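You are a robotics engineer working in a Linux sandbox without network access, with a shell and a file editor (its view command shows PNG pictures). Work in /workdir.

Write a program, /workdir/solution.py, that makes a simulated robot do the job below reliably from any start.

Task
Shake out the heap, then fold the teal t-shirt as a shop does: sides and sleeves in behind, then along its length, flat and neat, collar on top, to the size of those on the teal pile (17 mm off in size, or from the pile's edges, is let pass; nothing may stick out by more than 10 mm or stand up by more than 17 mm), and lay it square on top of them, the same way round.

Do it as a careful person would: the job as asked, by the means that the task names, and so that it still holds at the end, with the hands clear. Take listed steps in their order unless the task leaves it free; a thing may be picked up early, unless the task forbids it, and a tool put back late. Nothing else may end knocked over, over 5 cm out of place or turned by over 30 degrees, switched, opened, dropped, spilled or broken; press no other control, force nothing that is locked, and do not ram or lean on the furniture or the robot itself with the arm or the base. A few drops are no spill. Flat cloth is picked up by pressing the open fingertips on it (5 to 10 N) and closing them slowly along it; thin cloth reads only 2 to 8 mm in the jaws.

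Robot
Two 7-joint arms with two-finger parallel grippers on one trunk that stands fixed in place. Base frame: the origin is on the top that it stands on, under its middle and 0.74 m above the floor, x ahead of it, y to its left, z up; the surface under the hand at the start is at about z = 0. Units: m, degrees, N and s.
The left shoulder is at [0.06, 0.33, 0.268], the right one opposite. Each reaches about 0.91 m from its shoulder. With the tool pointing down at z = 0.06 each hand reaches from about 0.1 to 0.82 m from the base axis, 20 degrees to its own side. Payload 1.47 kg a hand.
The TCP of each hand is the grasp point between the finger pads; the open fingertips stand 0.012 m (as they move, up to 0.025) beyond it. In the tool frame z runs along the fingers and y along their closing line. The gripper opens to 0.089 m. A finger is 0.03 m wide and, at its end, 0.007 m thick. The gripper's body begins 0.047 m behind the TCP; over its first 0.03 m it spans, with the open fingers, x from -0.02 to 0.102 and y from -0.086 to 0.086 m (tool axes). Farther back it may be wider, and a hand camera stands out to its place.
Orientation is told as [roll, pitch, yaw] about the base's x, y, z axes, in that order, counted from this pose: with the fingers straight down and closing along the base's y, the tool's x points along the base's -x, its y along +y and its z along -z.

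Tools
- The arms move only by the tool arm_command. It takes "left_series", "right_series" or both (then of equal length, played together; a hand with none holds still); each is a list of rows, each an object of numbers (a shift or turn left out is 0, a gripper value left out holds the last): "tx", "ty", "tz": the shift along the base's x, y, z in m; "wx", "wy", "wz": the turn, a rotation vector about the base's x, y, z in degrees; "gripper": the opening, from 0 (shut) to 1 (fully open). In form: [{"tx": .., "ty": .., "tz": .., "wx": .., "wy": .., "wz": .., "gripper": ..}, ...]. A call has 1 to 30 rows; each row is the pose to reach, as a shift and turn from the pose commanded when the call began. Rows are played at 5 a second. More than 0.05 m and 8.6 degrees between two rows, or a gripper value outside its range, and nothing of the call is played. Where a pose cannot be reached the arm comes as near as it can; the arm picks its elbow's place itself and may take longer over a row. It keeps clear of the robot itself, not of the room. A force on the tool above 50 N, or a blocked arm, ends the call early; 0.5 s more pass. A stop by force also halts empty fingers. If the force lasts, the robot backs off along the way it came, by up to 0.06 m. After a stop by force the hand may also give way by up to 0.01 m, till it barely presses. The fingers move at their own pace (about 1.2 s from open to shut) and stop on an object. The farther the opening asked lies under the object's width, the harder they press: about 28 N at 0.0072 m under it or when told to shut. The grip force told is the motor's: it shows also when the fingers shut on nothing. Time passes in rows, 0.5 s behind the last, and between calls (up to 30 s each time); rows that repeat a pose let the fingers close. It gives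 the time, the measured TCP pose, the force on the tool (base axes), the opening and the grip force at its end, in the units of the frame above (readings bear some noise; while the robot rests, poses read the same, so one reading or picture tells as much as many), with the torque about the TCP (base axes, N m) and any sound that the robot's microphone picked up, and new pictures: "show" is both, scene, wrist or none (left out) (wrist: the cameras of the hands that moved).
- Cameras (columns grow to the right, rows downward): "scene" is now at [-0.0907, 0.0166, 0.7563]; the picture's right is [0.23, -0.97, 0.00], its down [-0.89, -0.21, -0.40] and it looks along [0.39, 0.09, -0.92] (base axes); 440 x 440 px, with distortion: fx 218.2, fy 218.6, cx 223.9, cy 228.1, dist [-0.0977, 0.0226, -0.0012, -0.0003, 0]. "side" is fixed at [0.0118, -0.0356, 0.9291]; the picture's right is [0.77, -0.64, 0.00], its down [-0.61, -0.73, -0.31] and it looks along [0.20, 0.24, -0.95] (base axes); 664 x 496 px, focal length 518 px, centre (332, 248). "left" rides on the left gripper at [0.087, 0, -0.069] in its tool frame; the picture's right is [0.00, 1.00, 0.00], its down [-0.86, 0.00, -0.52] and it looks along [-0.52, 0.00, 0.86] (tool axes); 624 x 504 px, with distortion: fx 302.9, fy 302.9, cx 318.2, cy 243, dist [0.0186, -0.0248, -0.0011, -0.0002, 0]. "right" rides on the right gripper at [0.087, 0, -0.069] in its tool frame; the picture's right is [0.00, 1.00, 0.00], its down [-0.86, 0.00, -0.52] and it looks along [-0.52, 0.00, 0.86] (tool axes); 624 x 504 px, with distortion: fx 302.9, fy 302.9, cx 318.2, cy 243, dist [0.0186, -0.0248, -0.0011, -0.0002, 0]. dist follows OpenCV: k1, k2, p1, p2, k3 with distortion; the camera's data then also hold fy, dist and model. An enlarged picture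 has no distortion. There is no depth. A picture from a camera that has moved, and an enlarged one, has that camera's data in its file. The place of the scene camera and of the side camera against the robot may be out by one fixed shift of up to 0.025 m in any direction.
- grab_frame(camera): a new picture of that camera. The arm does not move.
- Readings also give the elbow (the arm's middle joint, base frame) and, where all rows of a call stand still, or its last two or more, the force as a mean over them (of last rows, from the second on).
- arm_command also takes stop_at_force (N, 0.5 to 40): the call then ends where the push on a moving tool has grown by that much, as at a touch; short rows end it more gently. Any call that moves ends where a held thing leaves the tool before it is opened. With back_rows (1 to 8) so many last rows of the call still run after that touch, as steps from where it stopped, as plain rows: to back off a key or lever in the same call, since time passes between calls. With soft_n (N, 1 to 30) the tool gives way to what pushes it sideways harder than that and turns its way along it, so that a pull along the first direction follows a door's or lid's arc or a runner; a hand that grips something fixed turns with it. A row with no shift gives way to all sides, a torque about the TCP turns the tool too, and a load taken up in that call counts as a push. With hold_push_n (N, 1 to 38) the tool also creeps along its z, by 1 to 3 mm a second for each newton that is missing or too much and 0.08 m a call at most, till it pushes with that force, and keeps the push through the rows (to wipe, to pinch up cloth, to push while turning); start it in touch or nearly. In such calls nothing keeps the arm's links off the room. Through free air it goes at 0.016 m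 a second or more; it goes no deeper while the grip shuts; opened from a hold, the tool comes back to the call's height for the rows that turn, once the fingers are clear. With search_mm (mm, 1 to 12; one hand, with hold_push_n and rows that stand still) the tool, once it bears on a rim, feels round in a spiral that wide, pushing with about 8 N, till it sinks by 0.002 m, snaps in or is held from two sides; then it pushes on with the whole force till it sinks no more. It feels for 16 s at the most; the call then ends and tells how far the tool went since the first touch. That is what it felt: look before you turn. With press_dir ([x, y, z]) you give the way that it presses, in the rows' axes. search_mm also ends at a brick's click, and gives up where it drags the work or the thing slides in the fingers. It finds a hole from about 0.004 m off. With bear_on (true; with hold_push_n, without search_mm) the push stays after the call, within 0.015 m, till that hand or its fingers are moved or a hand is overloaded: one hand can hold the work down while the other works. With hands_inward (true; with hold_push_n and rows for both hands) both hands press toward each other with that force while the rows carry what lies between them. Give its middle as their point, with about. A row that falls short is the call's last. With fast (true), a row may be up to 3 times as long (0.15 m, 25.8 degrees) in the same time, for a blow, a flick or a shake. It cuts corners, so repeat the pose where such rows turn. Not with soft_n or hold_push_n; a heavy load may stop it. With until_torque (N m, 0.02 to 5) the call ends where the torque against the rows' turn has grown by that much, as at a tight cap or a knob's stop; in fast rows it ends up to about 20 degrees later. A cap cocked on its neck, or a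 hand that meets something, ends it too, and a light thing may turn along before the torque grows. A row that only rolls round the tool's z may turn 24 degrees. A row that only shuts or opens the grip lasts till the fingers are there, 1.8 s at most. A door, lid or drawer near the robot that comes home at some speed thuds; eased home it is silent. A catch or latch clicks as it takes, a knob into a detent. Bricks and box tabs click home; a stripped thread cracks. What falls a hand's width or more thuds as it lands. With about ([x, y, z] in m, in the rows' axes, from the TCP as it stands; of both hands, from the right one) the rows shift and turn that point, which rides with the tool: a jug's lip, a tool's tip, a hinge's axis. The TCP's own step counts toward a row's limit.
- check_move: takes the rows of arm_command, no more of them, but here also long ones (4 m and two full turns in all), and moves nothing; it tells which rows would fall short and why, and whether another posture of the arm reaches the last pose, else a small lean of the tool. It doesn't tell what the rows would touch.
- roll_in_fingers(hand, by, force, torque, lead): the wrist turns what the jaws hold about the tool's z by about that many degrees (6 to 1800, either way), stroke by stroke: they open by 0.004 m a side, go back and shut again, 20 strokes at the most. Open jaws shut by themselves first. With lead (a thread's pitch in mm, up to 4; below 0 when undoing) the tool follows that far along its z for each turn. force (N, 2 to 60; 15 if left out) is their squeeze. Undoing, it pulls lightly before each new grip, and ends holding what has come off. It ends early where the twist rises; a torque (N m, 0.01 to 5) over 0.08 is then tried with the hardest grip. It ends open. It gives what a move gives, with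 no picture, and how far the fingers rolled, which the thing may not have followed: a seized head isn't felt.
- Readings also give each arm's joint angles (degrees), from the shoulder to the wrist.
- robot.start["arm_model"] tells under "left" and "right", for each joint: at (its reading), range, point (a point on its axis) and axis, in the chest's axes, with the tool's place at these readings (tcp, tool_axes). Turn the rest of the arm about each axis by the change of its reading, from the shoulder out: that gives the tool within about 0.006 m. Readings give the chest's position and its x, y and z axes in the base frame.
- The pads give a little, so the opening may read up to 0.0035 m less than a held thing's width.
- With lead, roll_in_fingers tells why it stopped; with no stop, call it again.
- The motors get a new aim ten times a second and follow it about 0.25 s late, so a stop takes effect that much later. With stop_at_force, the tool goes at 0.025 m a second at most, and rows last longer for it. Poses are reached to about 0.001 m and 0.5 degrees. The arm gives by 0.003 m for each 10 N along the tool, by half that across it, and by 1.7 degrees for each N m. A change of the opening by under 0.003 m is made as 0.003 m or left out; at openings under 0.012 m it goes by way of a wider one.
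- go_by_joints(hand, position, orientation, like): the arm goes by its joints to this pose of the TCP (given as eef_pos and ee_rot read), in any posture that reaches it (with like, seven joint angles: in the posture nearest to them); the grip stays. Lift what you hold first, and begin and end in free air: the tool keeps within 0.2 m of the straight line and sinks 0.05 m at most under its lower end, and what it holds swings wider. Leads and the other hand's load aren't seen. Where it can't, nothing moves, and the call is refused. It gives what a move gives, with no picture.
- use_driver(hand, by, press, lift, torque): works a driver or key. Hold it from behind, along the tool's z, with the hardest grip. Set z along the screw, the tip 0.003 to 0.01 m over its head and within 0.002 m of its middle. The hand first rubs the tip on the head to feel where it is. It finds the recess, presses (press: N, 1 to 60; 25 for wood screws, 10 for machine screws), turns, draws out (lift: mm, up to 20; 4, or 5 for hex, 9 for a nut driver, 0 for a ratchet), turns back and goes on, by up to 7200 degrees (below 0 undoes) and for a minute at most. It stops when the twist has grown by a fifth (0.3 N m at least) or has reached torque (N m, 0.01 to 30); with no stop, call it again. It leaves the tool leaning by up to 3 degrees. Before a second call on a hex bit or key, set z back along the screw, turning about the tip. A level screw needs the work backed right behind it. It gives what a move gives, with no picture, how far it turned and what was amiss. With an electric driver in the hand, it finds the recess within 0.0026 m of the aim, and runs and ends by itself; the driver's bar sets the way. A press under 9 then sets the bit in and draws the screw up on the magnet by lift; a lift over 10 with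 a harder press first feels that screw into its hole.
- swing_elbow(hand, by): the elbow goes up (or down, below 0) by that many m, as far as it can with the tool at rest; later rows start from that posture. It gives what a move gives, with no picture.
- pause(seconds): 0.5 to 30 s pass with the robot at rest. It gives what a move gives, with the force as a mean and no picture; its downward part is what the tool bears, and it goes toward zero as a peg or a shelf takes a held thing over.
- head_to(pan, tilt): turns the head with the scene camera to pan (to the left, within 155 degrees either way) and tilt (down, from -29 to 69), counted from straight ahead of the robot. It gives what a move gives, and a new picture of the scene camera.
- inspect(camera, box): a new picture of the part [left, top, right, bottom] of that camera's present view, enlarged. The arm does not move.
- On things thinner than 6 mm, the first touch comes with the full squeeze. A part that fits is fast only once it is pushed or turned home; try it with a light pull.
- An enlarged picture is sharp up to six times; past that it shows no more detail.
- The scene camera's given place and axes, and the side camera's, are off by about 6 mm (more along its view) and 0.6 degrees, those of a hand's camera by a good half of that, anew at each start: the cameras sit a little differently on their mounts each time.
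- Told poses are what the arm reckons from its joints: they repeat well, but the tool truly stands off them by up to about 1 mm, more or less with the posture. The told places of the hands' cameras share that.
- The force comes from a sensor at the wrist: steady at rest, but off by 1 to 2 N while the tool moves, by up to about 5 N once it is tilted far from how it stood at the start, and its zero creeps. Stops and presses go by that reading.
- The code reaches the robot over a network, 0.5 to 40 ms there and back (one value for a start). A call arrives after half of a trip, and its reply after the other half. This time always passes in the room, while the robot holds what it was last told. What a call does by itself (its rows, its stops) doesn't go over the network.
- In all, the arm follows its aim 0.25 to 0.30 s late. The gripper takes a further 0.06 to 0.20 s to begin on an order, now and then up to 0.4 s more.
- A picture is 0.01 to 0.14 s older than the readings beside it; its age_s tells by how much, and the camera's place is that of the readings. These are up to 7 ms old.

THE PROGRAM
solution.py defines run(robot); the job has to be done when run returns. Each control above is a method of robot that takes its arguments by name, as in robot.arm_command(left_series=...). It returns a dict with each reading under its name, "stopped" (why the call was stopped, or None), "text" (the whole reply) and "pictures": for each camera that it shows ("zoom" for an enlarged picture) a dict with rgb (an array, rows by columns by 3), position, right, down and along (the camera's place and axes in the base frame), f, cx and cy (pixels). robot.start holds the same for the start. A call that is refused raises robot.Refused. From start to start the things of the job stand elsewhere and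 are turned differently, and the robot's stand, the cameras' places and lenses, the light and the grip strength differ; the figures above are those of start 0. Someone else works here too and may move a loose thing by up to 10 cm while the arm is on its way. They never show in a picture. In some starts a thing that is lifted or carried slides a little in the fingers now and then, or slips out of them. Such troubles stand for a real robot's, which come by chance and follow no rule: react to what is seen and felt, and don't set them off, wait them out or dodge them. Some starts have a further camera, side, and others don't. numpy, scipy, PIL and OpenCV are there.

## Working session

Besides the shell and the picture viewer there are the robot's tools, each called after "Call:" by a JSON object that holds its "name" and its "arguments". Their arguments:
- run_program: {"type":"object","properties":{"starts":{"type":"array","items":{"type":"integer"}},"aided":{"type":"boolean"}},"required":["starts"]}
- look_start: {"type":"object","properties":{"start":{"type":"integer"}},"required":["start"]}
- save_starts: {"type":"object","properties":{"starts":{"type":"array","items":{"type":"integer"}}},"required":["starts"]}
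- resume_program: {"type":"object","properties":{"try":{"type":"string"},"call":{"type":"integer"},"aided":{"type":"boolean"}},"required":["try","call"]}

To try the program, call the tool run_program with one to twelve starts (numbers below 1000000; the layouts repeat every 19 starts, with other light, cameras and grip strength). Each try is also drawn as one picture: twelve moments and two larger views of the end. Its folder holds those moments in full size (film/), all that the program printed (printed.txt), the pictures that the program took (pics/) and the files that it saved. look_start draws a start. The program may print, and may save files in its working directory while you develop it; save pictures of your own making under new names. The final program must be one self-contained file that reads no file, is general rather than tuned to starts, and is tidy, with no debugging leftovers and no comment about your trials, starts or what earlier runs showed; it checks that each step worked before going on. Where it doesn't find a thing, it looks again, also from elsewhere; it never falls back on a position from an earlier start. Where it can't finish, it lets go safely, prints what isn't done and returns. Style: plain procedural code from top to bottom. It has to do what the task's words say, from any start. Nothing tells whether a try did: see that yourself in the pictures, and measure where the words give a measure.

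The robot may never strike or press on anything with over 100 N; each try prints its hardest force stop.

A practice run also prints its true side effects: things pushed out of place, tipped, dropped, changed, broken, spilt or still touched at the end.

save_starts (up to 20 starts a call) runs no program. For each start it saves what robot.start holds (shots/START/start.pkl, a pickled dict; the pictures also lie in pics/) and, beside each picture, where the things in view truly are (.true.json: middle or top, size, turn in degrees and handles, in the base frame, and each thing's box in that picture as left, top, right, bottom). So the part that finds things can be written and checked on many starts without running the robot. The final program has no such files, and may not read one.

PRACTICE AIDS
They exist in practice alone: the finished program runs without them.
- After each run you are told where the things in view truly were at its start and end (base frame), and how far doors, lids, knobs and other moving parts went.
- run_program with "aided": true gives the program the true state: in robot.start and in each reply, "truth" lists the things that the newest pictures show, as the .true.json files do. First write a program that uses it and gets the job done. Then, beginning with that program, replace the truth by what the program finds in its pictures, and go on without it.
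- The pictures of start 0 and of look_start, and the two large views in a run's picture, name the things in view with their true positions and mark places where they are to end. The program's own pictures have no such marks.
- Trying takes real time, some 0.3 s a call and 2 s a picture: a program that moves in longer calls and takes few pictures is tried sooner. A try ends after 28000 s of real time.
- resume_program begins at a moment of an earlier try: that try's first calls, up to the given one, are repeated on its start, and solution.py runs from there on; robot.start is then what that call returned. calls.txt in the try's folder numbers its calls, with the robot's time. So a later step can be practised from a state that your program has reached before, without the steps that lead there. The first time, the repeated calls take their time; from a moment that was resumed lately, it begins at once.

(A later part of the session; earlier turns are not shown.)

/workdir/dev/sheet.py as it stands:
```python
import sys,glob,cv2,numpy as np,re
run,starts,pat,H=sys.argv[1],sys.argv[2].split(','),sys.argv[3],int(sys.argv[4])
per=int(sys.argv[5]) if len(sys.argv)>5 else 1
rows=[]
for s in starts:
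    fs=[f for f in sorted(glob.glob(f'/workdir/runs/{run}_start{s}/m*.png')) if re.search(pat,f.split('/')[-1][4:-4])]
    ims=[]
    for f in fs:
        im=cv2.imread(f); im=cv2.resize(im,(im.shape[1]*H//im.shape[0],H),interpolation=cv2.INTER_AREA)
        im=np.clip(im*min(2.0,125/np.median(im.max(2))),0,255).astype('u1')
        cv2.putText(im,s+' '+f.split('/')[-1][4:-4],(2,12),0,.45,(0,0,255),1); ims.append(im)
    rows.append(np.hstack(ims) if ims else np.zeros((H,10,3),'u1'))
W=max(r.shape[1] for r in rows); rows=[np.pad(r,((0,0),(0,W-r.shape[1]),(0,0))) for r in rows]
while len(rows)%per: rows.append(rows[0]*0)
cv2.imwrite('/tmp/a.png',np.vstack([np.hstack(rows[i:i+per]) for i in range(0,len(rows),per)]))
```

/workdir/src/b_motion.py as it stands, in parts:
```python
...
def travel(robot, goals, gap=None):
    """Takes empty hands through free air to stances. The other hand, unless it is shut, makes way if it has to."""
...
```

```bash
cd /workdir; for s in 19 35 24 20; do echo "=== $s"; grep -v "edge\|elbow\|clutter\|press\|truth {\|truth pile\|^side\|^over\|turn over\|^laid" runs/031_start$s/log.txt | sed -n '/^== fold_length/,$p' | cut -c1-250; done; echo; grep -v "edge\|elbow\|clutter\|press" runs/031_start21/log.txt | cut -c1-250 | tail -n 12
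```

```text
=== 19
== fold_length 133.1
strip widths [0.182 0.195 0.192 0.186 0.182] length 0.429
pinched t 142.2 | r [0.616, -0.067, 0.028] F8.5 gap 0.0036 q[18, 46, 8, 82, -4, 56, 115] | l [0.611, 0.076, 0.028] F8.1 gap 0.0036 q[33, 44, -12, 85, 13, 56, 107]
relief packet median 0.024 p95 0.032 p99.5 0.034
relief packet median 0.021 p95 0.027 p99.5 0.029
== fetch_pile 186.4
packet 0.227 0.202 fill 0.872 174.5
pile {'centre': [0.129, 0.547], 'up': [0.968, -0.25], 'length': 0.227, 'width': 0.182, 'top': 0.033, 'disc': [0.104, 0.554]} -14.5
push left 0.019 [0.369 0.387] 0 [0.051, 0.649, -0.009, 120.532, 5.08, -8.613] 194.5
pile {'centre': [0.362, 0.386], 'up': [0.965, -0.264], 'length': 0.225, 'width': 0.182, 'top': 0.033, 'disc': [0.337, 0.392]} -15.3
== carry 219.6
carry 0.019 {'left': ([0.426, 0.061, 0.001, 84.5, -0.479, -4.977], [0.262, 0.491, 0.047, 74.693, -1.32, -4.823]), 'right': ([0.412, -0.082, 0.001, 84.5, 2.396, 24.885], [0.223, 0.346, 0.047, 74.693, 6.6, 24.113])}
pinched t 228.3 | l [0.428, 0.054, 0.033] F8.7 gap 0.0039 q[-3, 21, 37, 133, -17, 28, 131] | r [0.414, -0.078, 0.036] F10.5 gap 0.0084 q[44, 11, -11, 142, 67, 23, -113]
down t 237.3 | l [0.287, 0.48, 0.075] F8.8 gap 0.0036 q[-38, -19, 3, 164, 7, 38, 33] | r [0.252, 0.343, 0.081] F7.5 gap 0.0084 q[78, 40, -4, 95, 6, 19, -4]
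== neaten 242.7
relief piled median 0.028 p95 0.039 p99.5 0.043
   >> 266.8 stopped in row 17 (left hand): the force on the tool passed its limit at 54 N (the readings are from after the stop); the commanded pose is now the measured one [([-0.0091, 0.341, 0.5568], [0.3133, 0.3845, 0.078]), ([-0.0109, -0.349, 0.55
!! Halt an arm was stopped
end t 271.4 | l [0.376, 0.513, 0.222] F0.0 gap 0.0888 q[-14, -24, -14, 142, -7, 56, 6] | r [0.425, -0.349, 0.226] F0.3 gap 0.0888 q[8, -24, -10, 141, -5, 57, 4]
=== 35
== fold_length 176.1
strip widths [0.16  0.17  0.17  0.171 0.172] length 0.431
pinched t 186.3 | r [0.614, -0.073, 0.028] F9.2 gap 0.004 q[26, 45, -3, 84, 5, 56, 109] | l [0.606, 0.049, 0.029] F9.8 gap 0.0047 q[33, 45, -9, 83, 12, 56, 110]
relief packet median 0.030 p95 0.042 p99.5 0.045
relief packet median 0.025 p95 0.034 p99.5 0.036
== fetch_pile 233.8
packet 0.226 0.174 fill 0.929 -179.5
pile {'centre': [0.108, 0.533], 'up': [0.855, 0.518], 'length': 0.229, 'width': 0.184, 'top': 0.034, 'disc': [0.085, 0.518]} 31.2
push left 0.002 [0.388 0.373] -60 [-0.021, 0.548, -0.009, 166.219, 9.712, -2.382] 250.0
pile {'centre': [0.398, 0.381], 'up': [0.958, -0.287], 'length': 0.226, 'width': 0.182, 'top': 0.034, 'disc': [0.372, 0.388]} -16.7
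== carry 285.0
carry 0.025 {'left': ([0.412, 0.056, 0.001, 90.5, 0.131, -14.999], [0.301, 0.488, 0.049, 73.329, -4.303, -14.37]), 'right': ([0.414, -0.088, 0.001, 90.5, -0.305, 34.999], [0.258, 0.344, 0.049, 73.329, 5.738, 19.159])}
pinched t 294.0 | l [0.414, 0.047, 0.035] F10.3 gap 0.0077 q[18, 14, 18, 139, 24, 18, 103] | r [0.414, -0.089, 0.032] F7.6 gap 0.0065 q[39, 13, -14, 141, 79, 35, -136]
down t 303.2 | l [0.323, 0.474, 0.078] F8.3 gap 0.0071 q[-13, -9, -21, 152, 8, 47, 32] | r [0.284, 0.342, 0.078] F4.3 gap 0.0059 q[76, 43, -6, 88, 8, 27, -7]
== neaten 307.9
relief piled median 0.034 p95 0.047 p99.5 0.049
   >> 321.0 stopped in row 5 (left hand): the force on the tool passed its limit at 52 N (the readings are from after the stop); the commanded pose is now the measured one [([0.077, 0.338, 0.5653], [0.4072, 0.3761, 0.0776]), ([-0.0111, -0.35, 0.556],
!! Halt an arm was stopped
end t 327.0 | l [0.377, 0.513, 0.222] F0.2 gap 0.0887 q[-15, -24, -13, 142, -7, 56, 5] | r [0.425, -0.35, 0.225] F0.4 gap 0.0887 q[8, -24, -10, 142, -5, 57, 4]
=== 24
== fold_length 152.0
strip widths [0.174 0.178 0.177 0.18  0.185] length 0.436
pinched t 161.9 | r [0.614, -0.066, 0.028] F10.5 gap 0.0036 q[24, 45, 0, 83, 1, 55, 109] | l [0.604, 0.067, 0.028] F7.1 gap 0.0044 q[31, 43, -8, 87, 10, 55, 112]
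relief packet median 0.029 p95 0.036 p99.5 0.039
relief packet median 0.025 p95 0.034 p99.5 0.054
== fetch_pile 206.4
packet 0.226 0.195 fill 0.89 -176.0
pile {'centre': [0.048, 0.512], 'up': [1.0, 0.009], 'length': 0.226, 'width': 0.19, 'top': 0.036, 'disc': [0.022, 0.512]} 0.5
push left 0.003 [0.428 0.272] -50 [-0.053, 0.594, -0.009, 135.543, 7.138, -7.004] 221.5
pile {'centre': [0.363, 0.266], 'up': [0.265, -0.964], 'length': 0.226, 'width': 0.186, 'top': 0.036, 'disc': [0.356, 0.29]} -74.6
== carry 258.4
carry 0.006 {'left': ([0.402, 0.052, 0.001, 94.0, 1.395, -19.951], [0.403, 0.405, 0.05, 15.374, -19.284, -5.302]), 'right': ([0.412, -0.092, 0.001, 94.0, -0.698, 9.976], [0.258, 0.365, 0.05, 15.374, 9.642, 2.651])}
pinched t 266.9 | l [0.404, 0.044, 0.035] F10.6 gap 0.0065 q[17, 13, 21, 142, 41, 15, 91] | r [0.414, -0.08, 0.034] F11.3 gap 0.0072 q[43, 12, -9, 140, 26, 24, -83]
down t 274.9 | l [0.405, 0.378, 0.08] F8.5 gap 0.0061 q[-2, 6, -7, 134, 3, 58, 3] | r [0.276, 0.345, 0.079] F5.6 gap 0.0068 q[68, 54, 11, 61, -21, 60, 68]
== neaten 278.9
relief piled median 0.031 p95 0.039 p99.5 0.039
relief piled median 0.028 p95 0.038 p99.5 0.041
relief piled median 0.023 p95 0.031 p99.5 0.033
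== put_back 335.3
astray 0.416 [ 0.315 -0.247] -75
push left 0.009 [0.048 0.532] 70 [0.417, 0.135, -0.009, -74.626, -2.651, 9.642] 335.3
!! Spoilt the pile is nowhere to be seen
end t 403.2 | l [0.377, 0.513, 0.226] F-0.2 gap 0.0883 q[-45, -24, 14, 141, 7, 57, -6] | r [0.426, -0.349, 0.225] F-0.1 gap 0.0887 q[9, -24, -11, 141, -5, 57, 4]
=== 20
== fold_length 189.2
strip widths [0.184 0.187 0.177 0.179 0.183] length 0.43
pinched t 198.1 | l [0.322, 0.396, 0.031] F9.6 gap 0.0036 q[-13, 0, -17, 157, 39, 45, 17] | r [0.284, 0.261, 0.031] F7.0 gap 0.0036 q[53, 40, 18, 98, -27, 33, 6]
relief packet median 0.034 p95 0.047 p99.5 0.048
relief packet median 0.030 p95 0.056 p99.5 0.069
== fetch_pile 235.3
packet 0.234 0.196 fill 0.899 -9.5
pile {'centre': [0.264, -0.016], 'up': [-0.905, 0.426], 'length': 0.228, 'width': 0.182, 'top': 0.038, 'disc': [0.288, -0.028]} 154.8
push left 0.039 [0.284 0.024] -10 [0.196, -0.115, -0.009, -115.221, 4.261, 9.047] 240.3
pile {'centre': [0.287, 0.025], 'up': [-0.822, 0.569], 'length': 0.229, 'width': 0.182, 'top': 0.038, 'disc': [0.309, 0.01]} 145.3
== carry 255.4
carry 0.024 {'left': ([0.5, 0.379, 0.001, 80.5, -6.602, -39.451], [0.435, 0.013, 0.052, 55.289, -22.777, -32.881]), 'right': ([0.476, 0.237, 0.001, 80.5, 0.825, 4.931], [0.35, -0.11, 0.052, 55.289, 2.847, 4.11])}
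pinched t 265.5 | l [0.503, 0.383, 0.034] F8.5 gap 0.0067 q[-1, 31, -22, 114, 48, 71, 26] | r [0.481, 0.244, 0.034] F8.4 gap 0.0061 q[49, 58, 6, 61, -4, 55, -25]
down t 278.0 | l [0.419, 0.031, 0.079] F5.4 gap 0.0063 q[8, 20, 16, 123, 43, 54, 48] | r [0.334, -0.091, 0.078] F8.0 gap 0.0057 q[61, -7, -21, 154, -1, 27, -13]
== neaten 281.9
relief piled median 0.033 p95 0.041 p99.5 0.041
   >> 307.9 stopped in row 2 (left hand): the held thing left the tool; the commanded pose is now the measured one [([0.1159, 0.257, 0.551], [0.2916, -0.0716, 0.116]), ([-0.011, -0.336, 0.5571], [0.4251, -0.349, 0.2251])]
relief piled median 0.016 p95 0.030 p99.5 0.035
relief piled median 0.019 p95 0.030 p99.5 0.036
== put_back 322.6
astray 0.049 [0.023 0.041] -9
push left 0.026 [ 0.264 -0.016] 10 [0.333, 0.137, -0.009, 55.289, -5.694, -8.22] 322.6
   travel room -0.055 2
   >> 354.9 right hand out of reach, approached as far as the arm can: row 21 (row 21: the arm would meet the other arm; short by 0.046 m and 7.0 degrees) / the left forearm leant on something, up to 108 N / stopped in row 21 (left hand): the arm was
!! Halt an arm was stopped
      refused it found no way there; nothing moved
      refused it found no way there; nothing moved
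   >> 357.2 the left forearm leant on something, up to 11 N 
   >> 361.6 the left forearm leant on something, up to 30 N 
   >> 362.8 the left forearm leant on something, up to 11 N 
end t 362.8 | l [0.377, 0.513, 0.225] F-0.1 gap 0.0888 q[24, -35, -47, 140, -29, 64, 24] | r [0.424, -0.349, 0.226] F0.2 gap 0.0888 q[0, -24, -1, 141, -1, 57, 0]

== spread 20.2
    truth {'centre': [0.476, 0.292, 0.032], 'corners': [[0.593, 0.242, 0.008], [0.577, 0.33, 0.002], [0.356, 0.312, 0.004], [0.369, 0.256, 0.004]], 'top_z': 0.111, 'lies_open': 0.2, 'neck': [0.551, 0.335, 0.005]}
    truth pile [0.222, -0.096, 0.031] 59.0
both ends: room 0.009 {'left': [0.37, 0.31, 0.0, -7.61, 0.0, 0.0], 'right': [0.58, 0.25, 0.0, 39.39, 23.19, 19.04]}
draw right [0.086 0.16 ] 0.019 1
pinched t 36.3 | r [0.374, 0.306, 0.029] F3.3 gap 0.0027 q[60, 60, 15, 61, -38, 59, 95]
   >> 38.6 right hand out of reach, approached as far as the arm can: row 9 (row 9: the arm would meet the other arm; short by 0.045 m and 3.0 degrees) 
!! Halt an arm was stopped
   >> 41.0 right hand out of reach, approached as far as the arm can: row 5 (row 5: the arm would meet the other arm; short by 0.023 m and 0.0 degrees) 
   >> 42.3 right hand out of reach, approached as far as the arm can: row 4 (row 4: the arm would meet the other arm; short by 0.021 m and 0.0 degrees) 
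   >> 43.6 right hand out of reach, approached as far as the arm can: row 4 (row 4: the arm would meet the other arm; short by 0.017 m and 0.0 degrees) 
end t 48.7 | l [0.376, 0.513, 0.225] F0.2 gap 0.0887 q[12, -30, -38, 141, -22, 60, 18] | r [0.425, -0.349, 0.226] F0.0 gap 0.0887 q[2, -24, -4, 142, -2, 56, 2]
```

```bash
cd /workdir && python3 dev/sheet.py 031 19,35,24,20 'rpacket|rpiled|rpatted' 200 1
```

```text
(no output)
```

View /tmp/a.png

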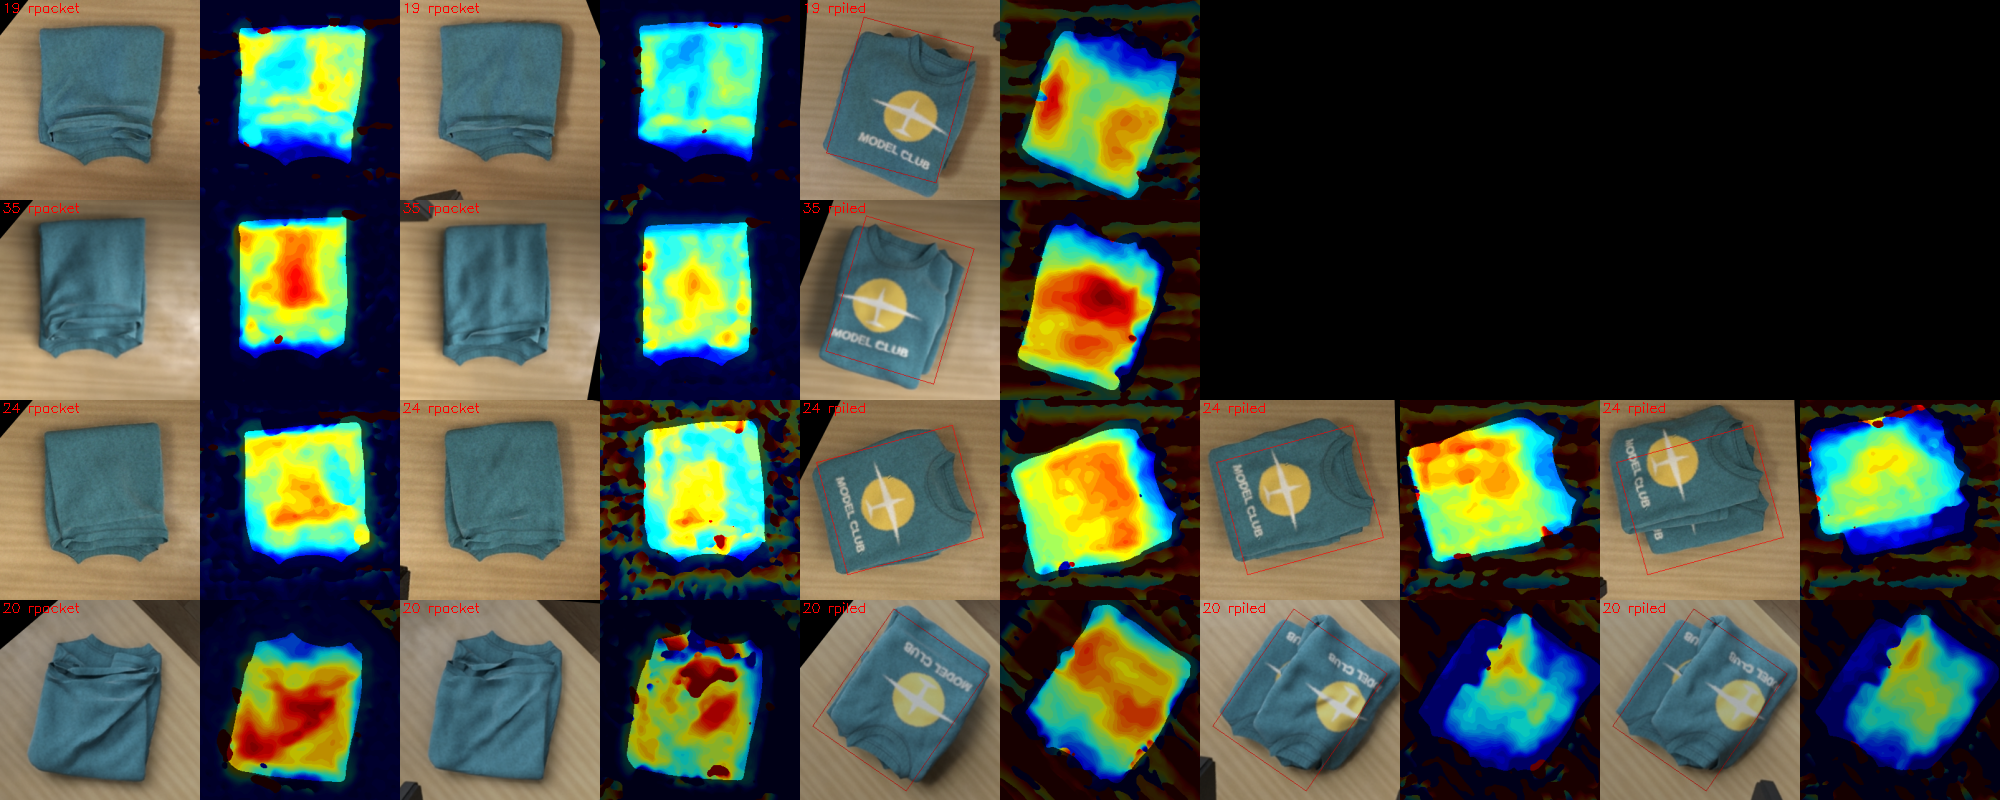

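```bash
cd /workdir
for s in 19 35 24 20; do echo "=== $s"; sed -n '/^== fold_length/,$p' runs/031_start$s/log.txt | grep "truth\|relief\|^==" | uniq | cut -c1-250; done
```

```text
=== 19
== fold_length 133.1
    truth {'centre': [0.327, -0.009, 0.013], 'corners': [[0.232, 0.091, 0.003], [0.198, -0.091, 0.005], [0.423, -0.108, 0.008], [0.419, 0.089, 0.02]], 'top_z': 0.038, 'lies_open': 0.29, 'neck': [0.209, -0.037, 0.002]}
relief packet median 0.024 p95 0.032 p99.5 0.034
    truth {'centre': [0.328, -0.009, 0.011], 'corners': [[0.197, -0.09, 0.004], [0.424, -0.109, 0.009], [0.422, 0.09, 0.016], [0.234, 0.094, 0.003]], 'top_z': 0.033, 'lies_open': 0.29, 'neck': [0.209, -0.036, 0.002]}
relief packet median 0.021 p95 0.027 p99.5 0.029
== fetch_pile 186.4
    truth {'centre': [0.328, -0.009, 0.011], 'corners': [[0.197, -0.09, 0.004], [0.424, -0.109, 0.009], [0.422, 0.09, 0.016], [0.234, 0.094, 0.003]], 'top_z': 0.033, 'lies_open': 0.29, 'neck': [0.209, -0.036, 0.002]}
    truth pile [0.129, 0.545, 0.031] -105.0
    truth {'centre': [0.328, -0.009, 0.011], 'corners': [[0.197, -0.09, 0.004], [0.424, -0.109, 0.009], [0.422, 0.09, 0.016], [0.234, 0.094, 0.003]], 'top_z': 0.033, 'lies_open': 0.29, 'neck': [0.209, -0.036, 0.002]}
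    truth pile [0.363, 0.382, 0.031] -106.0
== carry 219.6
== neaten 242.7
    truth {'centre': [0.333, 0.387, 0.055], 'corners': [[0.204, 0.335, 0.042], [0.43, 0.257, 0.039], [0.473, 0.444, 0.051], [0.286, 0.505, 0.061]], 'top_z': 0.083, 'lies_open': 0.31, 'neck': [0.44, 0.312, 0.043]}
    truth pile [0.363, 0.382, 0.031] -106.0
    truth {'centre': [0.333, 0.387, 0.055], 'corners': [[0.204, 0.335, 0.042], [0.43, 0.257, 0.039], [0.473, 0.444, 0.051], [0.286, 0.505, 0.061]], 'top_z': 0.083, 'lies_open': 0.31, 'neck': [0.44, 0.312, 0.043]}
    truth pile [0.363, 0.382, 0.031] -106.0
relief piled median 0.028 p95 0.039 p99.5 0.043
=== 35
== fold_length 176.1
    truth {'centre': [0.326, -0.012, 0.014], 'corners': [[0.214, 0.075, 0.005], [0.224, -0.096, 0.012], [0.426, -0.092, 0.013], [0.416, 0.072, 0.026]], 'top_z': 0.043, 'lies_open': 0.26, 'neck': [0.212, -0.005, 0.004]}
relief packet median 0.030 p95 0.042 p99.5 0.045
    truth {'centre': [0.326, -0.012, 0.012], 'corners': [[0.214, 0.075, 0.005], [0.219, -0.091, 0.007], [0.427, -0.091, 0.013], [0.424, 0.07, 0.009]], 'top_z': 0.035, 'lies_open': 0.26, 'neck': [0.212, -0.004, 0.003]}
relief packet median 0.025 p95 0.034 p99.5 0.036
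== fetch_pile 233.8
    truth {'centre': [0.326, -0.012, 0.012], 'corners': [[0.214, 0.075, 0.005], [0.219, -0.091, 0.007], [0.427, -0.091, 0.013], [0.424, 0.07, 0.009]], 'top_z': 0.035, 'lies_open': 0.26, 'neck': [0.212, -0.004, 0.003]}
    truth pile [0.104, 0.534, 0.031] -59.0
    truth {'centre': [0.326, -0.012, 0.012], 'corners': [[0.214, 0.075, 0.005], [0.219, -0.091, 0.007], [0.427, -0.091, 0.013], [0.424, 0.07, 0.009]], 'top_z': 0.035, 'lies_open': 0.26, 'neck': [0.212, -0.004, 0.003]}
    truth pile [0.392, 0.378, 0.031] -107.0
== carry 285.0
== neaten 307.9
    truth {'centre': [0.37, 0.4, 0.057], 'corners': [[0.252, 0.357, 0.058], [0.455, 0.295, 0.048], [0.515, 0.449, 0.044], [0.299, 0.5, 0.058]], 'top_z': 0.083, 'lies_open': 0.28, 'neck': [0.494, 0.373, 0.043]}
    truth pile [0.392, 0.378, 0.031] -107.0
    truth {'centre': [0.37, 0.4, 0.057], 'corners': [[0.252, 0.357, 0.058], [0.455, 0.295, 0.048], [0.515, 0.449, 0.044], [0.299, 0.5, 0.058]], 'top_z': 0.083, 'lies_open': 0.28, 'neck': [0.494, 0.373, 0.043]}
    truth pile [0.392, 0.378, 0.031] -107.0
relief piled median 0.034 p95 0.047 p99.5 0.049
=== 24
== fold_length 152.0
    truth {'centre': [0.316, -0.027, 0.013], 'corners': [[0.215, 0.057, 0.008], [0.212, -0.118, 0.005], [0.419, -0.107, 0.016], [0.405, 0.07, 0.014]], 'top_z': 0.037, 'lies_open': 0.27, 'neck': [0.204, -0.038, 0.002]}
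relief packet median 0.029 p95 0.036 p99.5 0.039
    truth {'centre': [0.317, -0.027, 0.011], 'corners': [[0.216, 0.06, 0.007], [0.213, -0.115, 0.002], [0.422, -0.107, 0.01], [0.406, 0.068, 0.008]], 'top_z': 0.036, 'lies_open': 0.28, 'neck': [0.204, -0.038, 0.002]}
relief packet median 0.025 p95 0.034 p99.5 0.054
== fetch_pile 206.4
    truth {'centre': [0.317, -0.027, 0.011], 'corners': [[0.216, 0.06, 0.007], [0.213, -0.115, 0.002], [0.422, -0.107, 0.01], [0.406, 0.068, 0.008]], 'top_z': 0.036, 'lies_open': 0.28, 'neck': [0.204, -0.038, 0.002]}
    truth pile [0.05, 0.512, 0.031] -90.0
    truth {'centre': [0.317, -0.027, 0.011], 'corners': [[0.216, 0.06, 0.007], [0.213, -0.115, 0.002], [0.422, -0.107, 0.01], [0.406, 0.068, 0.008]], 'top_z': 0.036, 'lies_open': 0.28, 'neck': [0.204, -0.038, 0.002]}
    truth pile [0.364, 0.264, 0.031] -165.0
== carry 258.4
== neaten 278.9
    truth {'centre': [0.356, 0.287, 0.055], 'corners': [[0.249, 0.368, 0.056], [0.301, 0.154, 0.046], [0.477, 0.211, 0.05], [0.405, 0.409, 0.052]], 'top_z': 0.073, 'lies_open': 0.3, 'neck': [0.386, 0.172, 0.043]}
    truth pile [0.364, 0.264, 0.031] -165.0
    truth {'centre': [0.356, 0.287, 0.055], 'corners': [[0.249, 0.368, 0.056], [0.301, 0.154, 0.046], [0.477, 0.211, 0.05], [0.405, 0.409, 0.052]], 'top_z': 0.073, 'lies_open': 0.3, 'neck': [0.386, 0.172, 0.043]}
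    truth pile [0.364, 0.264, 0.031] -165.0
relief piled median 0.031 p95 0.039 p99.5 0.039
    truth {'centre': [0.377, 0.29, 0.052], 'corners': [[0.263, 0.358, 0.053], [0.321, 0.151, 0.048], [0.498, 0.215, 0.037], [0.437, 0.406, 0.047]], 'top_z': 0.073, 'lies_open': 0.31, 'neck': [0.409, 0.17, 0.043]}
    truth pile [0.372, 0.266, 0.031] -164.0
    truth {'centre': [0.377, 0.29, 0.052], 'corners': [[0.263, 0.358, 0.053], [0.321, 0.151, 0.048], [0.498, 0.215, 0.037], [0.437, 0.406, 0.047]], 'top_z': 0.073, 'lies_open': 0.31, 'neck': [0.409, 0.17, 0.043]}
    truth pile [0.372, 0.266, 0.031] -164.0
relief piled median 0.028 p95 0.038 p99.5 0.041
    truth {'centre': [0.418, 0.307, 0.042], 'corners': [[0.306, 0.38, 0.049], [0.365, 0.169, 0.053], [0.531, 0.223, 0.006], [0.478, 0.414, 0.014]], 'top_z': 0.068, 'lies_open': 0.29, 'neck': [0.451, 0.187, 0.043]}
    truth pile [0.372, 0.262, 0.031] -166.0
    truth {'centre': [0.418, 0.307, 0.042], 'corners': [[0.306, 0.38, 0.049], [0.365, 0.169, 0.053], [0.531, 0.223, 0.006], [0.478, 0.414, 0.014]], 'top_z': 0.068, 'lies_open': 0.29, 'neck': [0.451, 0.187, 0.043]}
    truth pile [0.372, 0.262, 0.031] -166.0
relief piled median 0.023 p95 0.031 p99.5 0.033
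== put_back 335.3
    truth {'centre': [0.09, 0.66, 0.031], 'corners': [[-0.025, 0.715, 0.016], [0.066, 0.521, 0.053], [0.215, 0.595, 0.007], [0.14, 0.77, 0.011]], 'top_z': 0.066, 'lies_open': 0.28, 'neck': [0.146, 0.561, 0.043]}
    truth pile [0.056, 0.55, 0.031] -134.0
    truth {'centre': [0.09, 0.66, 0.031], 'corners': [[-0.025, 0.715, 0.016], [0.066, 0.521, 0.053], [0.215, 0.595, 0.007], [0.14, 0.77, 0.011]], 'top_z': 0.066, 'lies_open': 0.28, 'neck': [0.146, 0.561, 0.043]}
    truth pile [0.056, 0.55, 0.031] -134.0
    truth {'centre': [0.09, 0.66, 0.031], 'corners': [[-0.025, 0.715, 0.016], [0.066, 0.521, 0.053], [0.215, 0.595, 0.007], [0.14, 0.77, 0.011]], 'top_z': 0.066, 'lies_open': 0.28, 'neck': [0.146, 0.561, 0.043]}
    truth pile [0.056, 0.55, 0.031] -134.0
    truth {'centre': [0.09, 0.66, 0.031], 'corners': [[-0.025, 0.715, 0.016], [0.066, 0.521, 0.053], [0.215, 0.595, 0.007], [0.14, 0.77, 0.011]], 'top_z': 0.066, 'lies_open': 0.28, 'neck': [0.146, 0.561, 0.043]}
=== 20
== fold_length 189.2
    truth {'centre': [0.58, 0.284, 0.014], 'corners': [[0.685, 0.183, 0.003], [0.698, 0.352, 0.011], [0.507, 0.392, 0.026], [0.474, 0.21, 0.013]], 'top_z': 0.045, 'lies_open': 0.29, 'neck': [0.695, 0.249, 0.002]}
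    truth pile [0.264, -0.012, 0.031] 64.0
    truth {'centre': [0.58, 0.284, 0.014], 'corners': [[0.685, 0.183, 0.003], [0.698, 0.352, 0.011], [0.507, 0.392, 0.026], [0.474, 0.21, 0.013]], 'top_z': 0.045, 'lies_open': 0.29, 'neck': [0.695, 0.249, 0.002]}
    truth pile [0.264, -0.012, 0.031] 64.0
relief packet median 0.034 p95 0.047 p99.5 0.048
    truth {'centre': [0.58, 0.285, 0.012], 'corners': [[0.685, 0.183, 0.003], [0.702, 0.346, 0.004], [0.494, 0.385, 0.012], [0.473, 0.211, 0.012]], 'top_z': 0.038, 'lies_open': 0.29, 'neck': [0.695, 0.249, 0.002]}
    truth pile [0.264, -0.012, 0.031] 64.0
    truth {'centre': [0.58, 0.285, 0.012], 'corners': [[0.685, 0.183, 0.003], [0.702, 0.346, 0.004], [0.494, 0.385, 0.012], [0.473, 0.211, 0.012]], 'top_z': 0.038, 'lies_open': 0.29, 'neck': [0.695, 0.249, 0.002]}
    truth pile [0.264, -0.012, 0.031] 64.0
relief packet median 0.030 p95 0.056 p99.5 0.069
== fetch_pile 235.3
    truth {'centre': [0.58, 0.285, 0.012], 'corners': [[0.685, 0.183, 0.003], [0.702, 0.346, 0.004], [0.494, 0.385, 0.012], [0.473, 0.211, 0.012]], 'top_z': 0.038, 'lies_open': 0.29, 'neck': [0.695, 0.249, 0.002]}
    truth pile [0.264, -0.012, 0.031] 64.0
    truth {'centre': [0.58, 0.285, 0.012], 'corners': [[0.685, 0.183, 0.003], [0.702, 0.346, 0.004], [0.494, 0.385, 0.012], [0.473, 0.211, 0.012]], 'top_z': 0.038, 'lies_open': 0.29, 'neck': [0.695, 0.249, 0.002]}
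    truth pile [0.264, -0.012, 0.031] 64.0
    truth {'centre': [0.58, 0.285, 0.012], 'corners': [[0.685, 0.183, 0.003], [0.702, 0.346, 0.004], [0.494, 0.385, 0.012], [0.473, 0.211, 0.012]], 'top_z': 0.038, 'lies_open': 0.29, 'neck': [0.695, 0.249, 0.002]}
    truth pile [0.286, 0.029, 0.031] 54.0
== carry 255.4
== neaten 281.9
    truth {'centre': [0.309, -0.005, 0.055], 'corners': [[0.342, -0.123, 0.051], [0.44, 0.023, 0.049], [0.259, 0.135, 0.049], [0.152, -0.006, 0.041]], 'top_z': 0.077, 'lies_open': 0.3, 'neck': [0.193, 0.061, 0.043]}
    truth pile [0.288, 0.027, 0.031] 55.0
    truth {'centre': [0.309, -0.005, 0.055], 'corners': [[0.342, -0.123, 0.051], [0.44, 0.023, 0.049], [0.259, 0.135, 0.049], [0.152, -0.006, 0.041]], 'top_z': 0.077, 'lies_open': 0.3, 'neck': [0.193, 0.061, 0.043]}
    truth pile [0.288, 0.027, 0.031] 55.0
relief piled median 0.033 p95 0.041 p99.5 0.041
    truth {'centre': [0.296, -0.037, 0.042], 'corners': [[0.33, -0.151, 0.016], [0.424, -0.005, 0.039], [0.247, 0.1, 0.044], [0.151, -0.033, 0.001]], 'top_z': 0.076, 'lies_open': 0.28, 'neck': [0.176, 0.022, 0.044]}
    truth pile [0.29, 0.042, 0.031] 57.0
    truth {'centre': [0.296, -0.037, 0.042], 'corners': [[0.33, -0.151, 0.016], [0.424, -0.005, 0.039], [0.247, 0.1, 0.044], [0.151, -0.033, 0.001]], 'top_z': 0.076, 'lies_open': 0.28, 'neck': [0.176, 0.022, 0.044]}
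    truth pile [0.29, 0.042, 0.031] 57.0
relief piled median 0.016 p95 0.030 p99.5 0.035
    truth {'centre': [0.297, -0.038, 0.041], 'corners': [[0.332, -0.153, 0.016], [0.423, 0.003, 0.042], [0.252, 0.101, 0.044], [0.151, -0.03, 0.001]], 'top_z': 0.074, 'lies_open': 0.28, 'neck': [0.178, 0.024, 0.044]}
    truth pile [0.29, 0.042, 0.031] 57.0
    truth {'centre': [0.297, -0.038, 0.041], 'corners': [[0.332, -0.153, 0.016], [0.423, 0.003, 0.042], [0.252, 0.101, 0.044], [0.151, -0.03, 0.001]], 'top_z': 0.074, 'lies_open': 0.28, 'neck': [0.178, 0.024, 0.044]}
    truth pile [0.29, 0.042, 0.031] 57.0
relief piled median 0.019 p95 0.030 p99.5 0.036
== put_back 322.6
    truth {'centre': [0.278, -0.096, 0.039], 'corners': [[0.331, -0.205, 0.013], [0.395, -0.037, 0.04], [0.207, 0.03, 0.043], [0.134, -0.1, 0.001]], 'top_z': 0.073, 'lies_open': 0.28, 'neck': [0.148, -0.057, 0.043]}
    truth pile [0.258, -0.013, 0.031] 69.0
    truth {'centre': [0.278, -0.096, 0.039], 'corners': [[0.331, -0.205, 0.013], [0.395, -0.037, 0.04], [0.207, 0.03, 0.043], [0.134, -0.1, 0.001]], 'top_z': 0.073, 'lies_open': 0.28, 'neck': [0.148, -0.057, 0.043]}
    truth pile [0.258, -0.013, 0.031] 69.0
    truth {'centre': [0.278, -0.096, 0.039], 'corners': [[0.331, -0.205, 0.013], [0.395, -0.037, 0.04], [0.207, 0.03, 0.043], [0.134, -0.1, 0.001]], 'top_z': 0.073, 'lies_open': 0.28, 'neck': [0.148, -0.057, 0.043]}
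    truth pile [0.258, -0.013, 0.031] 69.0
    truth {'centre': [0.278, -0.096, 0.039], 'corners': [[0.331, -0.205, 0.013], [0.395, -0.037, 0.04], [0.207, 0.03, 0.043], [0.134, -0.1, 0.001]], 'top_z': 0.073, 'lies_open': 0.28, 'neck': [0.148, -0.057, 0.043]}
    truth pile [0.258, -0.013, 0.031] 69.0
```

```bash
cd /workdir && for s in 19 35 24 20; do echo "=== $s"; grep "^open\|^side\|turn over\|^pinched\|^strip\|^==\|lettering\|stretch\|^hem " runs/031_start$s/log.txt | sed -n '1,/^== fetch/p' | sed 's/q\[[^]]*\]//g' | cut -c1-230; done;  python3 dev/sheet.py 031 19,35,24,20 'first|open|side|strip' 330 1
```

```text
=== 19
== spread 17.0
pinched t 36.7 | l [0.244, 0.112, 0.03] F3.6 gap 0.0039 
pinched t 50.7 | r [0.319, 0.087, 0.027] F6.0 gap 0.0031 
stretch 0.228 5.4
lettering 0.79
== lay_by_hem 67.7
hem 0.301 [[0.509, 0.186], [0.537, -0.114]] area 0.0929
hem room 0.025 {'left': [0.496, 0.165, 0.002, -84.668, 0.0, 0.0], 'right': [0.521, -0.095, 0.002, 95.332, 0.0, 0.0]}
pinched t 84.9 | l [0.498, 0.164, 0.027] F4.0 gap 0.0039  | r [0.522, -0.095, 0.027] F5.3 gap 0.0031 
== fold_sides 96.7
open -179 [ 0.608 -0.004] width 0.319 lengths [0.411 0.397] 0.423 sleeves [0.19  0.197] area 0.1338
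side 0.092 [0.063 0.065 0.067 0.068 0.079 0.094 0.089] 0.098
turn over: room 0.025 {'right': ([0.28, -0.194, 0.001, 1.0, -9.998, -0.175], [0.277, -0.003, 0.012, 1.0, 0.0, 0.0]), 'left': ([0.591, -0.154, 0.001, 1.0, 19.997, 0.349], [0.589, -0.024, 0.008, 1.0, 19.997, 0.349])}
pinched t 108.2 | r [0.272, -0.193, 0.029] F6.6 gap 0.0031  | l [0.598, -0.154, 0.03] F5.1 gap 0.0028 
side 0.092 [-0.009  0.     0.005  0.004  0.001 -0.004 -0.009] 0.006
side 0.092 [0.058 0.058 0.058 0.057 0.093 0.087 0.063] 0.103
turn over: room 0.025 {'left': ([0.306, 0.178, 0.001, 1.0, 0.0, 0.0], [0.31, -0.018, 0.012, 1.0, 0.0, 0.0]), 'right': ([0.592, 0.14, 0.001, 1.0, 19.997, 0.349], [0.594, 0.021, 0.008, 1.0, 19.997, 0.349])}
pinched t 124.5 | l [0.309, 0.176, 0.029] F7.0 gap 0.0025  | r [0.599, 0.14, 0.03] F5.5 gap 0.002 
side 0.092 [0.005 0.008 0.007 0.004 0.003 0.002 0.009] 0.009
== fold_length 133.1
strip widths [0.182 0.195 0.192 0.186 0.182] length 0.429
turn over: room 0.017 {'right': ([0.618, -0.068, 0.001, -88.5, -5.998, -0.157], [0.245, -0.078, 0.016, -88.5, 0.0, 0.0]), 'left': ([0.612, 0.078, 0.001, 91.5, -5.998, -0.157], [0.243, 0.068, 0.016, 91.5, 0.0, 0.0])}
pinched t 142.2 | r [0.616, -0.067, 0.028] F8.5 gap 0.0036  | l [0.611, 0.076, 0.028] F8.1 gap 0.0036 
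== fetch_pile 186.4
=== 35
== spread 18.1
pinched t 37.4 | l [0.246, 0.109, 0.028] F6.4 gap 0.0037 
pinched t 55.9 | r [0.11, 0.072, 0.029] F5.2 gap 0.0037 
stretch 0.26 2.8
lettering 0.06
pinched t 88.5 | r [0.59, 0.001, 0.028] F5.1 gap 0.0037  | l [0.187, 0.009, 0.03] F3.0 gap 0.0019 
stretch 0.25 2.4
lettering 0.75
== lay_by_hem 103.0
hem 0.312 [[0.526, 0.113], [0.528, -0.199]] area 0.0957
hem room 0.025 {'left': [0.512, 0.093, 0.002, -89.633, 0.0, 0.0], 'right': [0.513, -0.179, 0.002, 90.367, 0.0, 0.0]}
pinched t 121.1 | l [0.512, 0.092, 0.028] F3.8 gap 0.0031  | r [0.515, -0.179, 0.028] F5.8 gap 0.0043 
== fold_sides 132.1
open -180 [0.605 0.006] width 0.316 lengths [0.405 0.402] 0.426 sleeves [0.194 0.194] area 0.1335
side 0.092 [0.068 0.066 0.066 0.064 0.088 0.102 0.083] 0.102
turn over: room 0.025 {'left': ([0.285, -0.183, 0.001, 0.0, 0.0, 0.0], [0.285, 0.017, 0.012, 0.0, 0.0, 0.0]), 'right': ([0.583, -0.148, 0.001, 0.0, 0.0, 0.0], [0.583, -0.01, 0.008, 0.0, 0.0, 0.0])}
pinched t 144.0 | l [0.285, -0.183, 0.028] F5.5 gap 0.0019  | r [0.584, -0.147, 0.028] F5.6 gap 0.0019 
side 0.092 [-0.007 -0.001  0.003  0.007  0.009  0.011  0.009] 0.011
side 0.084 [0.07  0.072 0.072 0.07  0.108 0.091 0.071] 0.108
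turn over: room 0.025 {'right': ([0.314, 0.188, 0.001, 0.0, 0.0, 0.0], [0.314, -0.015, 0.012, 0.0, 0.0, 0.0]), 'left': ([0.595, 0.154, 0.001, 0.0, 0.0, 0.0], [0.595, 0.012, 0.008, 0.0, 0.0, 0.0])}
pinched t 166.9 | r [0.316, 0.189, 0.029] F6.7 gap 0.0037  | l [0.596, 0.152, 0.027] F6.5 gap 0.0065 
side 0.084 [-0.022 -0.02  -0.02  -0.026 -0.028 -0.026 -0.026] -0.02
== fold_length 176.1
strip widths [0.16  0.17  0.17  0.171 0.172] length 0.431
turn over: room 0.01 {'right': ([0.615, -0.074, 0.001, -88.5, -5.998, -0.157], [0.241, -0.084, 0.016, -88.5, 0.0, 0.0]), 'left': ([0.607, 0.051, 0.001, 91.5, -5.998, -0.157], [0.243, 0.042, 0.016, 91.5, 0.0, 0.0])}
pinched t 186.3 | r [0.614, -0.073, 0.028] F9.2 gap 0.004  | l [0.606, 0.049, 0.029] F9.8 gap 0.0047 
== fetch_pile 233.8
=== 24
== spread 21.6
pinched t 49.8 | l [0.255, 0.117, 0.029] F3.4 gap 0.0032 
pinched t 62.6 | r [0.302, 0.075, 0.027] F4.3 gap 0.0032 
stretch 0.255 2.3
lettering 0.5
== lay_by_hem 80.1
hem 0.313 [[0.557, 0.15], [0.517, -0.16]] area 0.101
hem room 0.025 {'left': [0.54, 0.132, 0.002, -97.352, 0.0, 0.0], 'right': [0.505, -0.138, 0.002, 82.648, 0.0, 0.0]}
pinched t 96.3 | l [0.541, 0.131, 0.027] F3.9 gap 0.004  | r [0.506, -0.138, 0.027] F5.6 gap 0.0047 
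== fold_sides 108.2
open -178 [ 0.605 -0.004] width 0.322 lengths [0.409 0.4  ] 0.428 sleeves [0.205 0.216] area 0.1379
side 0.092 [0.071 0.068 0.068 0.068 0.073 0.112 0.098] 0.113
turn over: room 0.024 {'left': ([0.287, -0.21, 0.001, 1.5, 0.0, 0.0], [0.281, 0.007, 0.012, 1.5, 0.0, 0.0]), 'right': ([0.589, -0.162, 0.001, 1.5, 0.0, 0.0], [0.585, -0.018, 0.008, 1.5, 0.0, 0.0])}
pinched t 119.7 | l [0.288, -0.212, 0.029] F5.8 gap 0.0032  | r [0.59, -0.16, 0.027] F6.0 gap 0.0025 
side 0.092 [-0.01  -0.007 -0.005 -0.005 -0.005 -0.006 -0.007] -0.004
side 0.098 [0.057 0.057 0.057 0.058 0.104 0.095 0.064] 0.117
turn over: room 0.024 {'right': ([0.307, 0.195, 0.001, 1.5, 0.0, 0.0], [0.313, -0.029, 0.012, 1.5, 0.0, 0.0]), 'left': ([0.586, 0.145, 0.001, 1.5, 0.0, 0.0], [0.589, 0.027, 0.008, 1.5, 0.0, 0.0])}
pinched t 142.7 | r [0.309, 0.196, 0.028] F6.1 gap 0.0025  | l [0.588, 0.143, 0.027] F6.7 gap 0.0025 
side 0.098 [-0.01  -0.008 -0.009 -0.014 -0.016 -0.014 -0.013] -0.007
== fold_length 152.0
strip widths [0.174 0.178 0.177 0.18  0.185] length 0.436
turn over: room 0.011 {'right': ([0.614, -0.068, 0.001, -86.0, -5.985, -0.419], [0.229, -0.095, 0.016, -86.0, 0.698, -9.976]), 'left': ([0.605, 0.069, 0.001, 94.0, -5.985, -0.419], [0.22, 0.042, 0.016, 94.0, 0.698, -9.976])}
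pinched t 161.9 | r [0.614, -0.066, 0.028] F10.5 gap 0.0036  | l [0.604, 0.067, 0.028] F7.1 gap 0.0044 
== fetch_pile 206.4
=== 20
== spread 22.0
pinched t 47.5 | r [0.387, 0.316, 0.031] F5.8 gap 0.0023  | l [0.591, 0.264, 0.029] F4.7 gap 0.0032 
stretch 0.25 2.1
lettering 0.8
pinched t 85.5 | r [0.614, 0.272, 0.033] F3.9 gap 0.0032  | l [0.257, 0.145, 0.029] F5.4 gap 0.0027 
stretch 0.256 3.6
lettering 0.04
== lay_by_hem 102.0
hem 0.314 [[0.422, 0.424], [0.324, 0.126]] area 0.0916
hem room 0.025 {'left': [0.429, 0.401, 0.002, 71.796, 0.0, 0.0], 'right': [0.344, 0.141, 0.002, 71.796, 0.0, 0.0]}
pinched t 119.7 | l [0.43, 0.4, 0.028] F2.9 gap 0.0027  | r [0.344, 0.142, 0.028] F5.0 gap 0.004 
== fold_sides 130.7
open -10 [0.294 0.314] width 0.321 lengths [0.407 0.412] 0.431 sleeves [0.201 0.178] area 0.135
side 0.092 [0.069 0.068 0.068 0.068 0.096 0.097 0.071] 0.109
turn over: room -0.002 {'left': ([0.638, 0.442, 0.001, -10.0, 9.848, -1.736], [0.605, 0.251, 0.012, -10.0, 9.848, -1.736]), 'right': ([0.335, 0.464, 0.001, 40.0, 30.642, 25.712], [0.311, 0.326, 0.008, 40.0, 0.0, 0.0])}
turn over: room 0.025 {'left': ([0.638, 0.442, 0.001, -10.0, 0.0, -0.0], [0.634, 0.246, 0.012, -10.0, 0.0, 0.0])}
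pinched t 145.2 | l [0.64, 0.44, 0.027] F6.3 gap 0.0023 
side 0.092 [0.041 0.037 0.023 0.006 0.006 0.012 0.014] 0.047
turn over: room 0.025 {'left': ([0.341, 0.438, 0.001, -10.0, -9.848, 1.736], [0.325, 0.348, 0.012, -10.0, -9.848, 1.736])}
pinched t 160.2 | l [0.332, 0.44, 0.028] F7.0 gap 0.0032 
side 0.092 [0.015 0.017 0.018 0.009 0.008 0.013 0.015] 0.019
side 0.08 [0.072 0.074 0.077 0.079 0.091 0.097 0.076] 0.099
turn over: room 0.025 {'left': ([0.578, 0.089, 0.001, -10.0, 0.0, 0.0], [0.611, 0.278, 0.012, -10.0, 0.0, 0.0]), 'right': ([0.281, 0.168, 0.001, -10.0, 0.0, 0.0], [0.307, 0.314, 0.008, -10.0, 0.0, 0.0])}
pinched t 176.1 | l [0.58, 0.089, 0.028] F5.4 gap 0.0023  | r [0.283, 0.17, 0.028] F6.8 gap 0.0023 
side 0.08 [ 0.     0.001 -0.002 -0.006 -0.01  -0.012 -0.016] 0.003
== fold_length 189.2
strip widths [0.184 0.187 0.177 0.179 0.183] length 0.43
turn over: room 0.025 {'left': ([0.318, 0.396, 0.001, 83.0, 2.299, -30.508], [0.661, 0.353, 0.016, 83.0, -3.656, -29.776]), 'right': ([0.278, 0.25, 0.001, 83.0, 7.174, 9.194], [0.663, 0.203, 0.016, 83.0, 6.093, 49.627])}
pinched t 198.1 | l [0.322, 0.396, 0.031] F9.6 gap 0.0036  | r [0.284, 0.261, 0.031] F7.0 gap 0.0036 
== fetch_pile 235.3
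```

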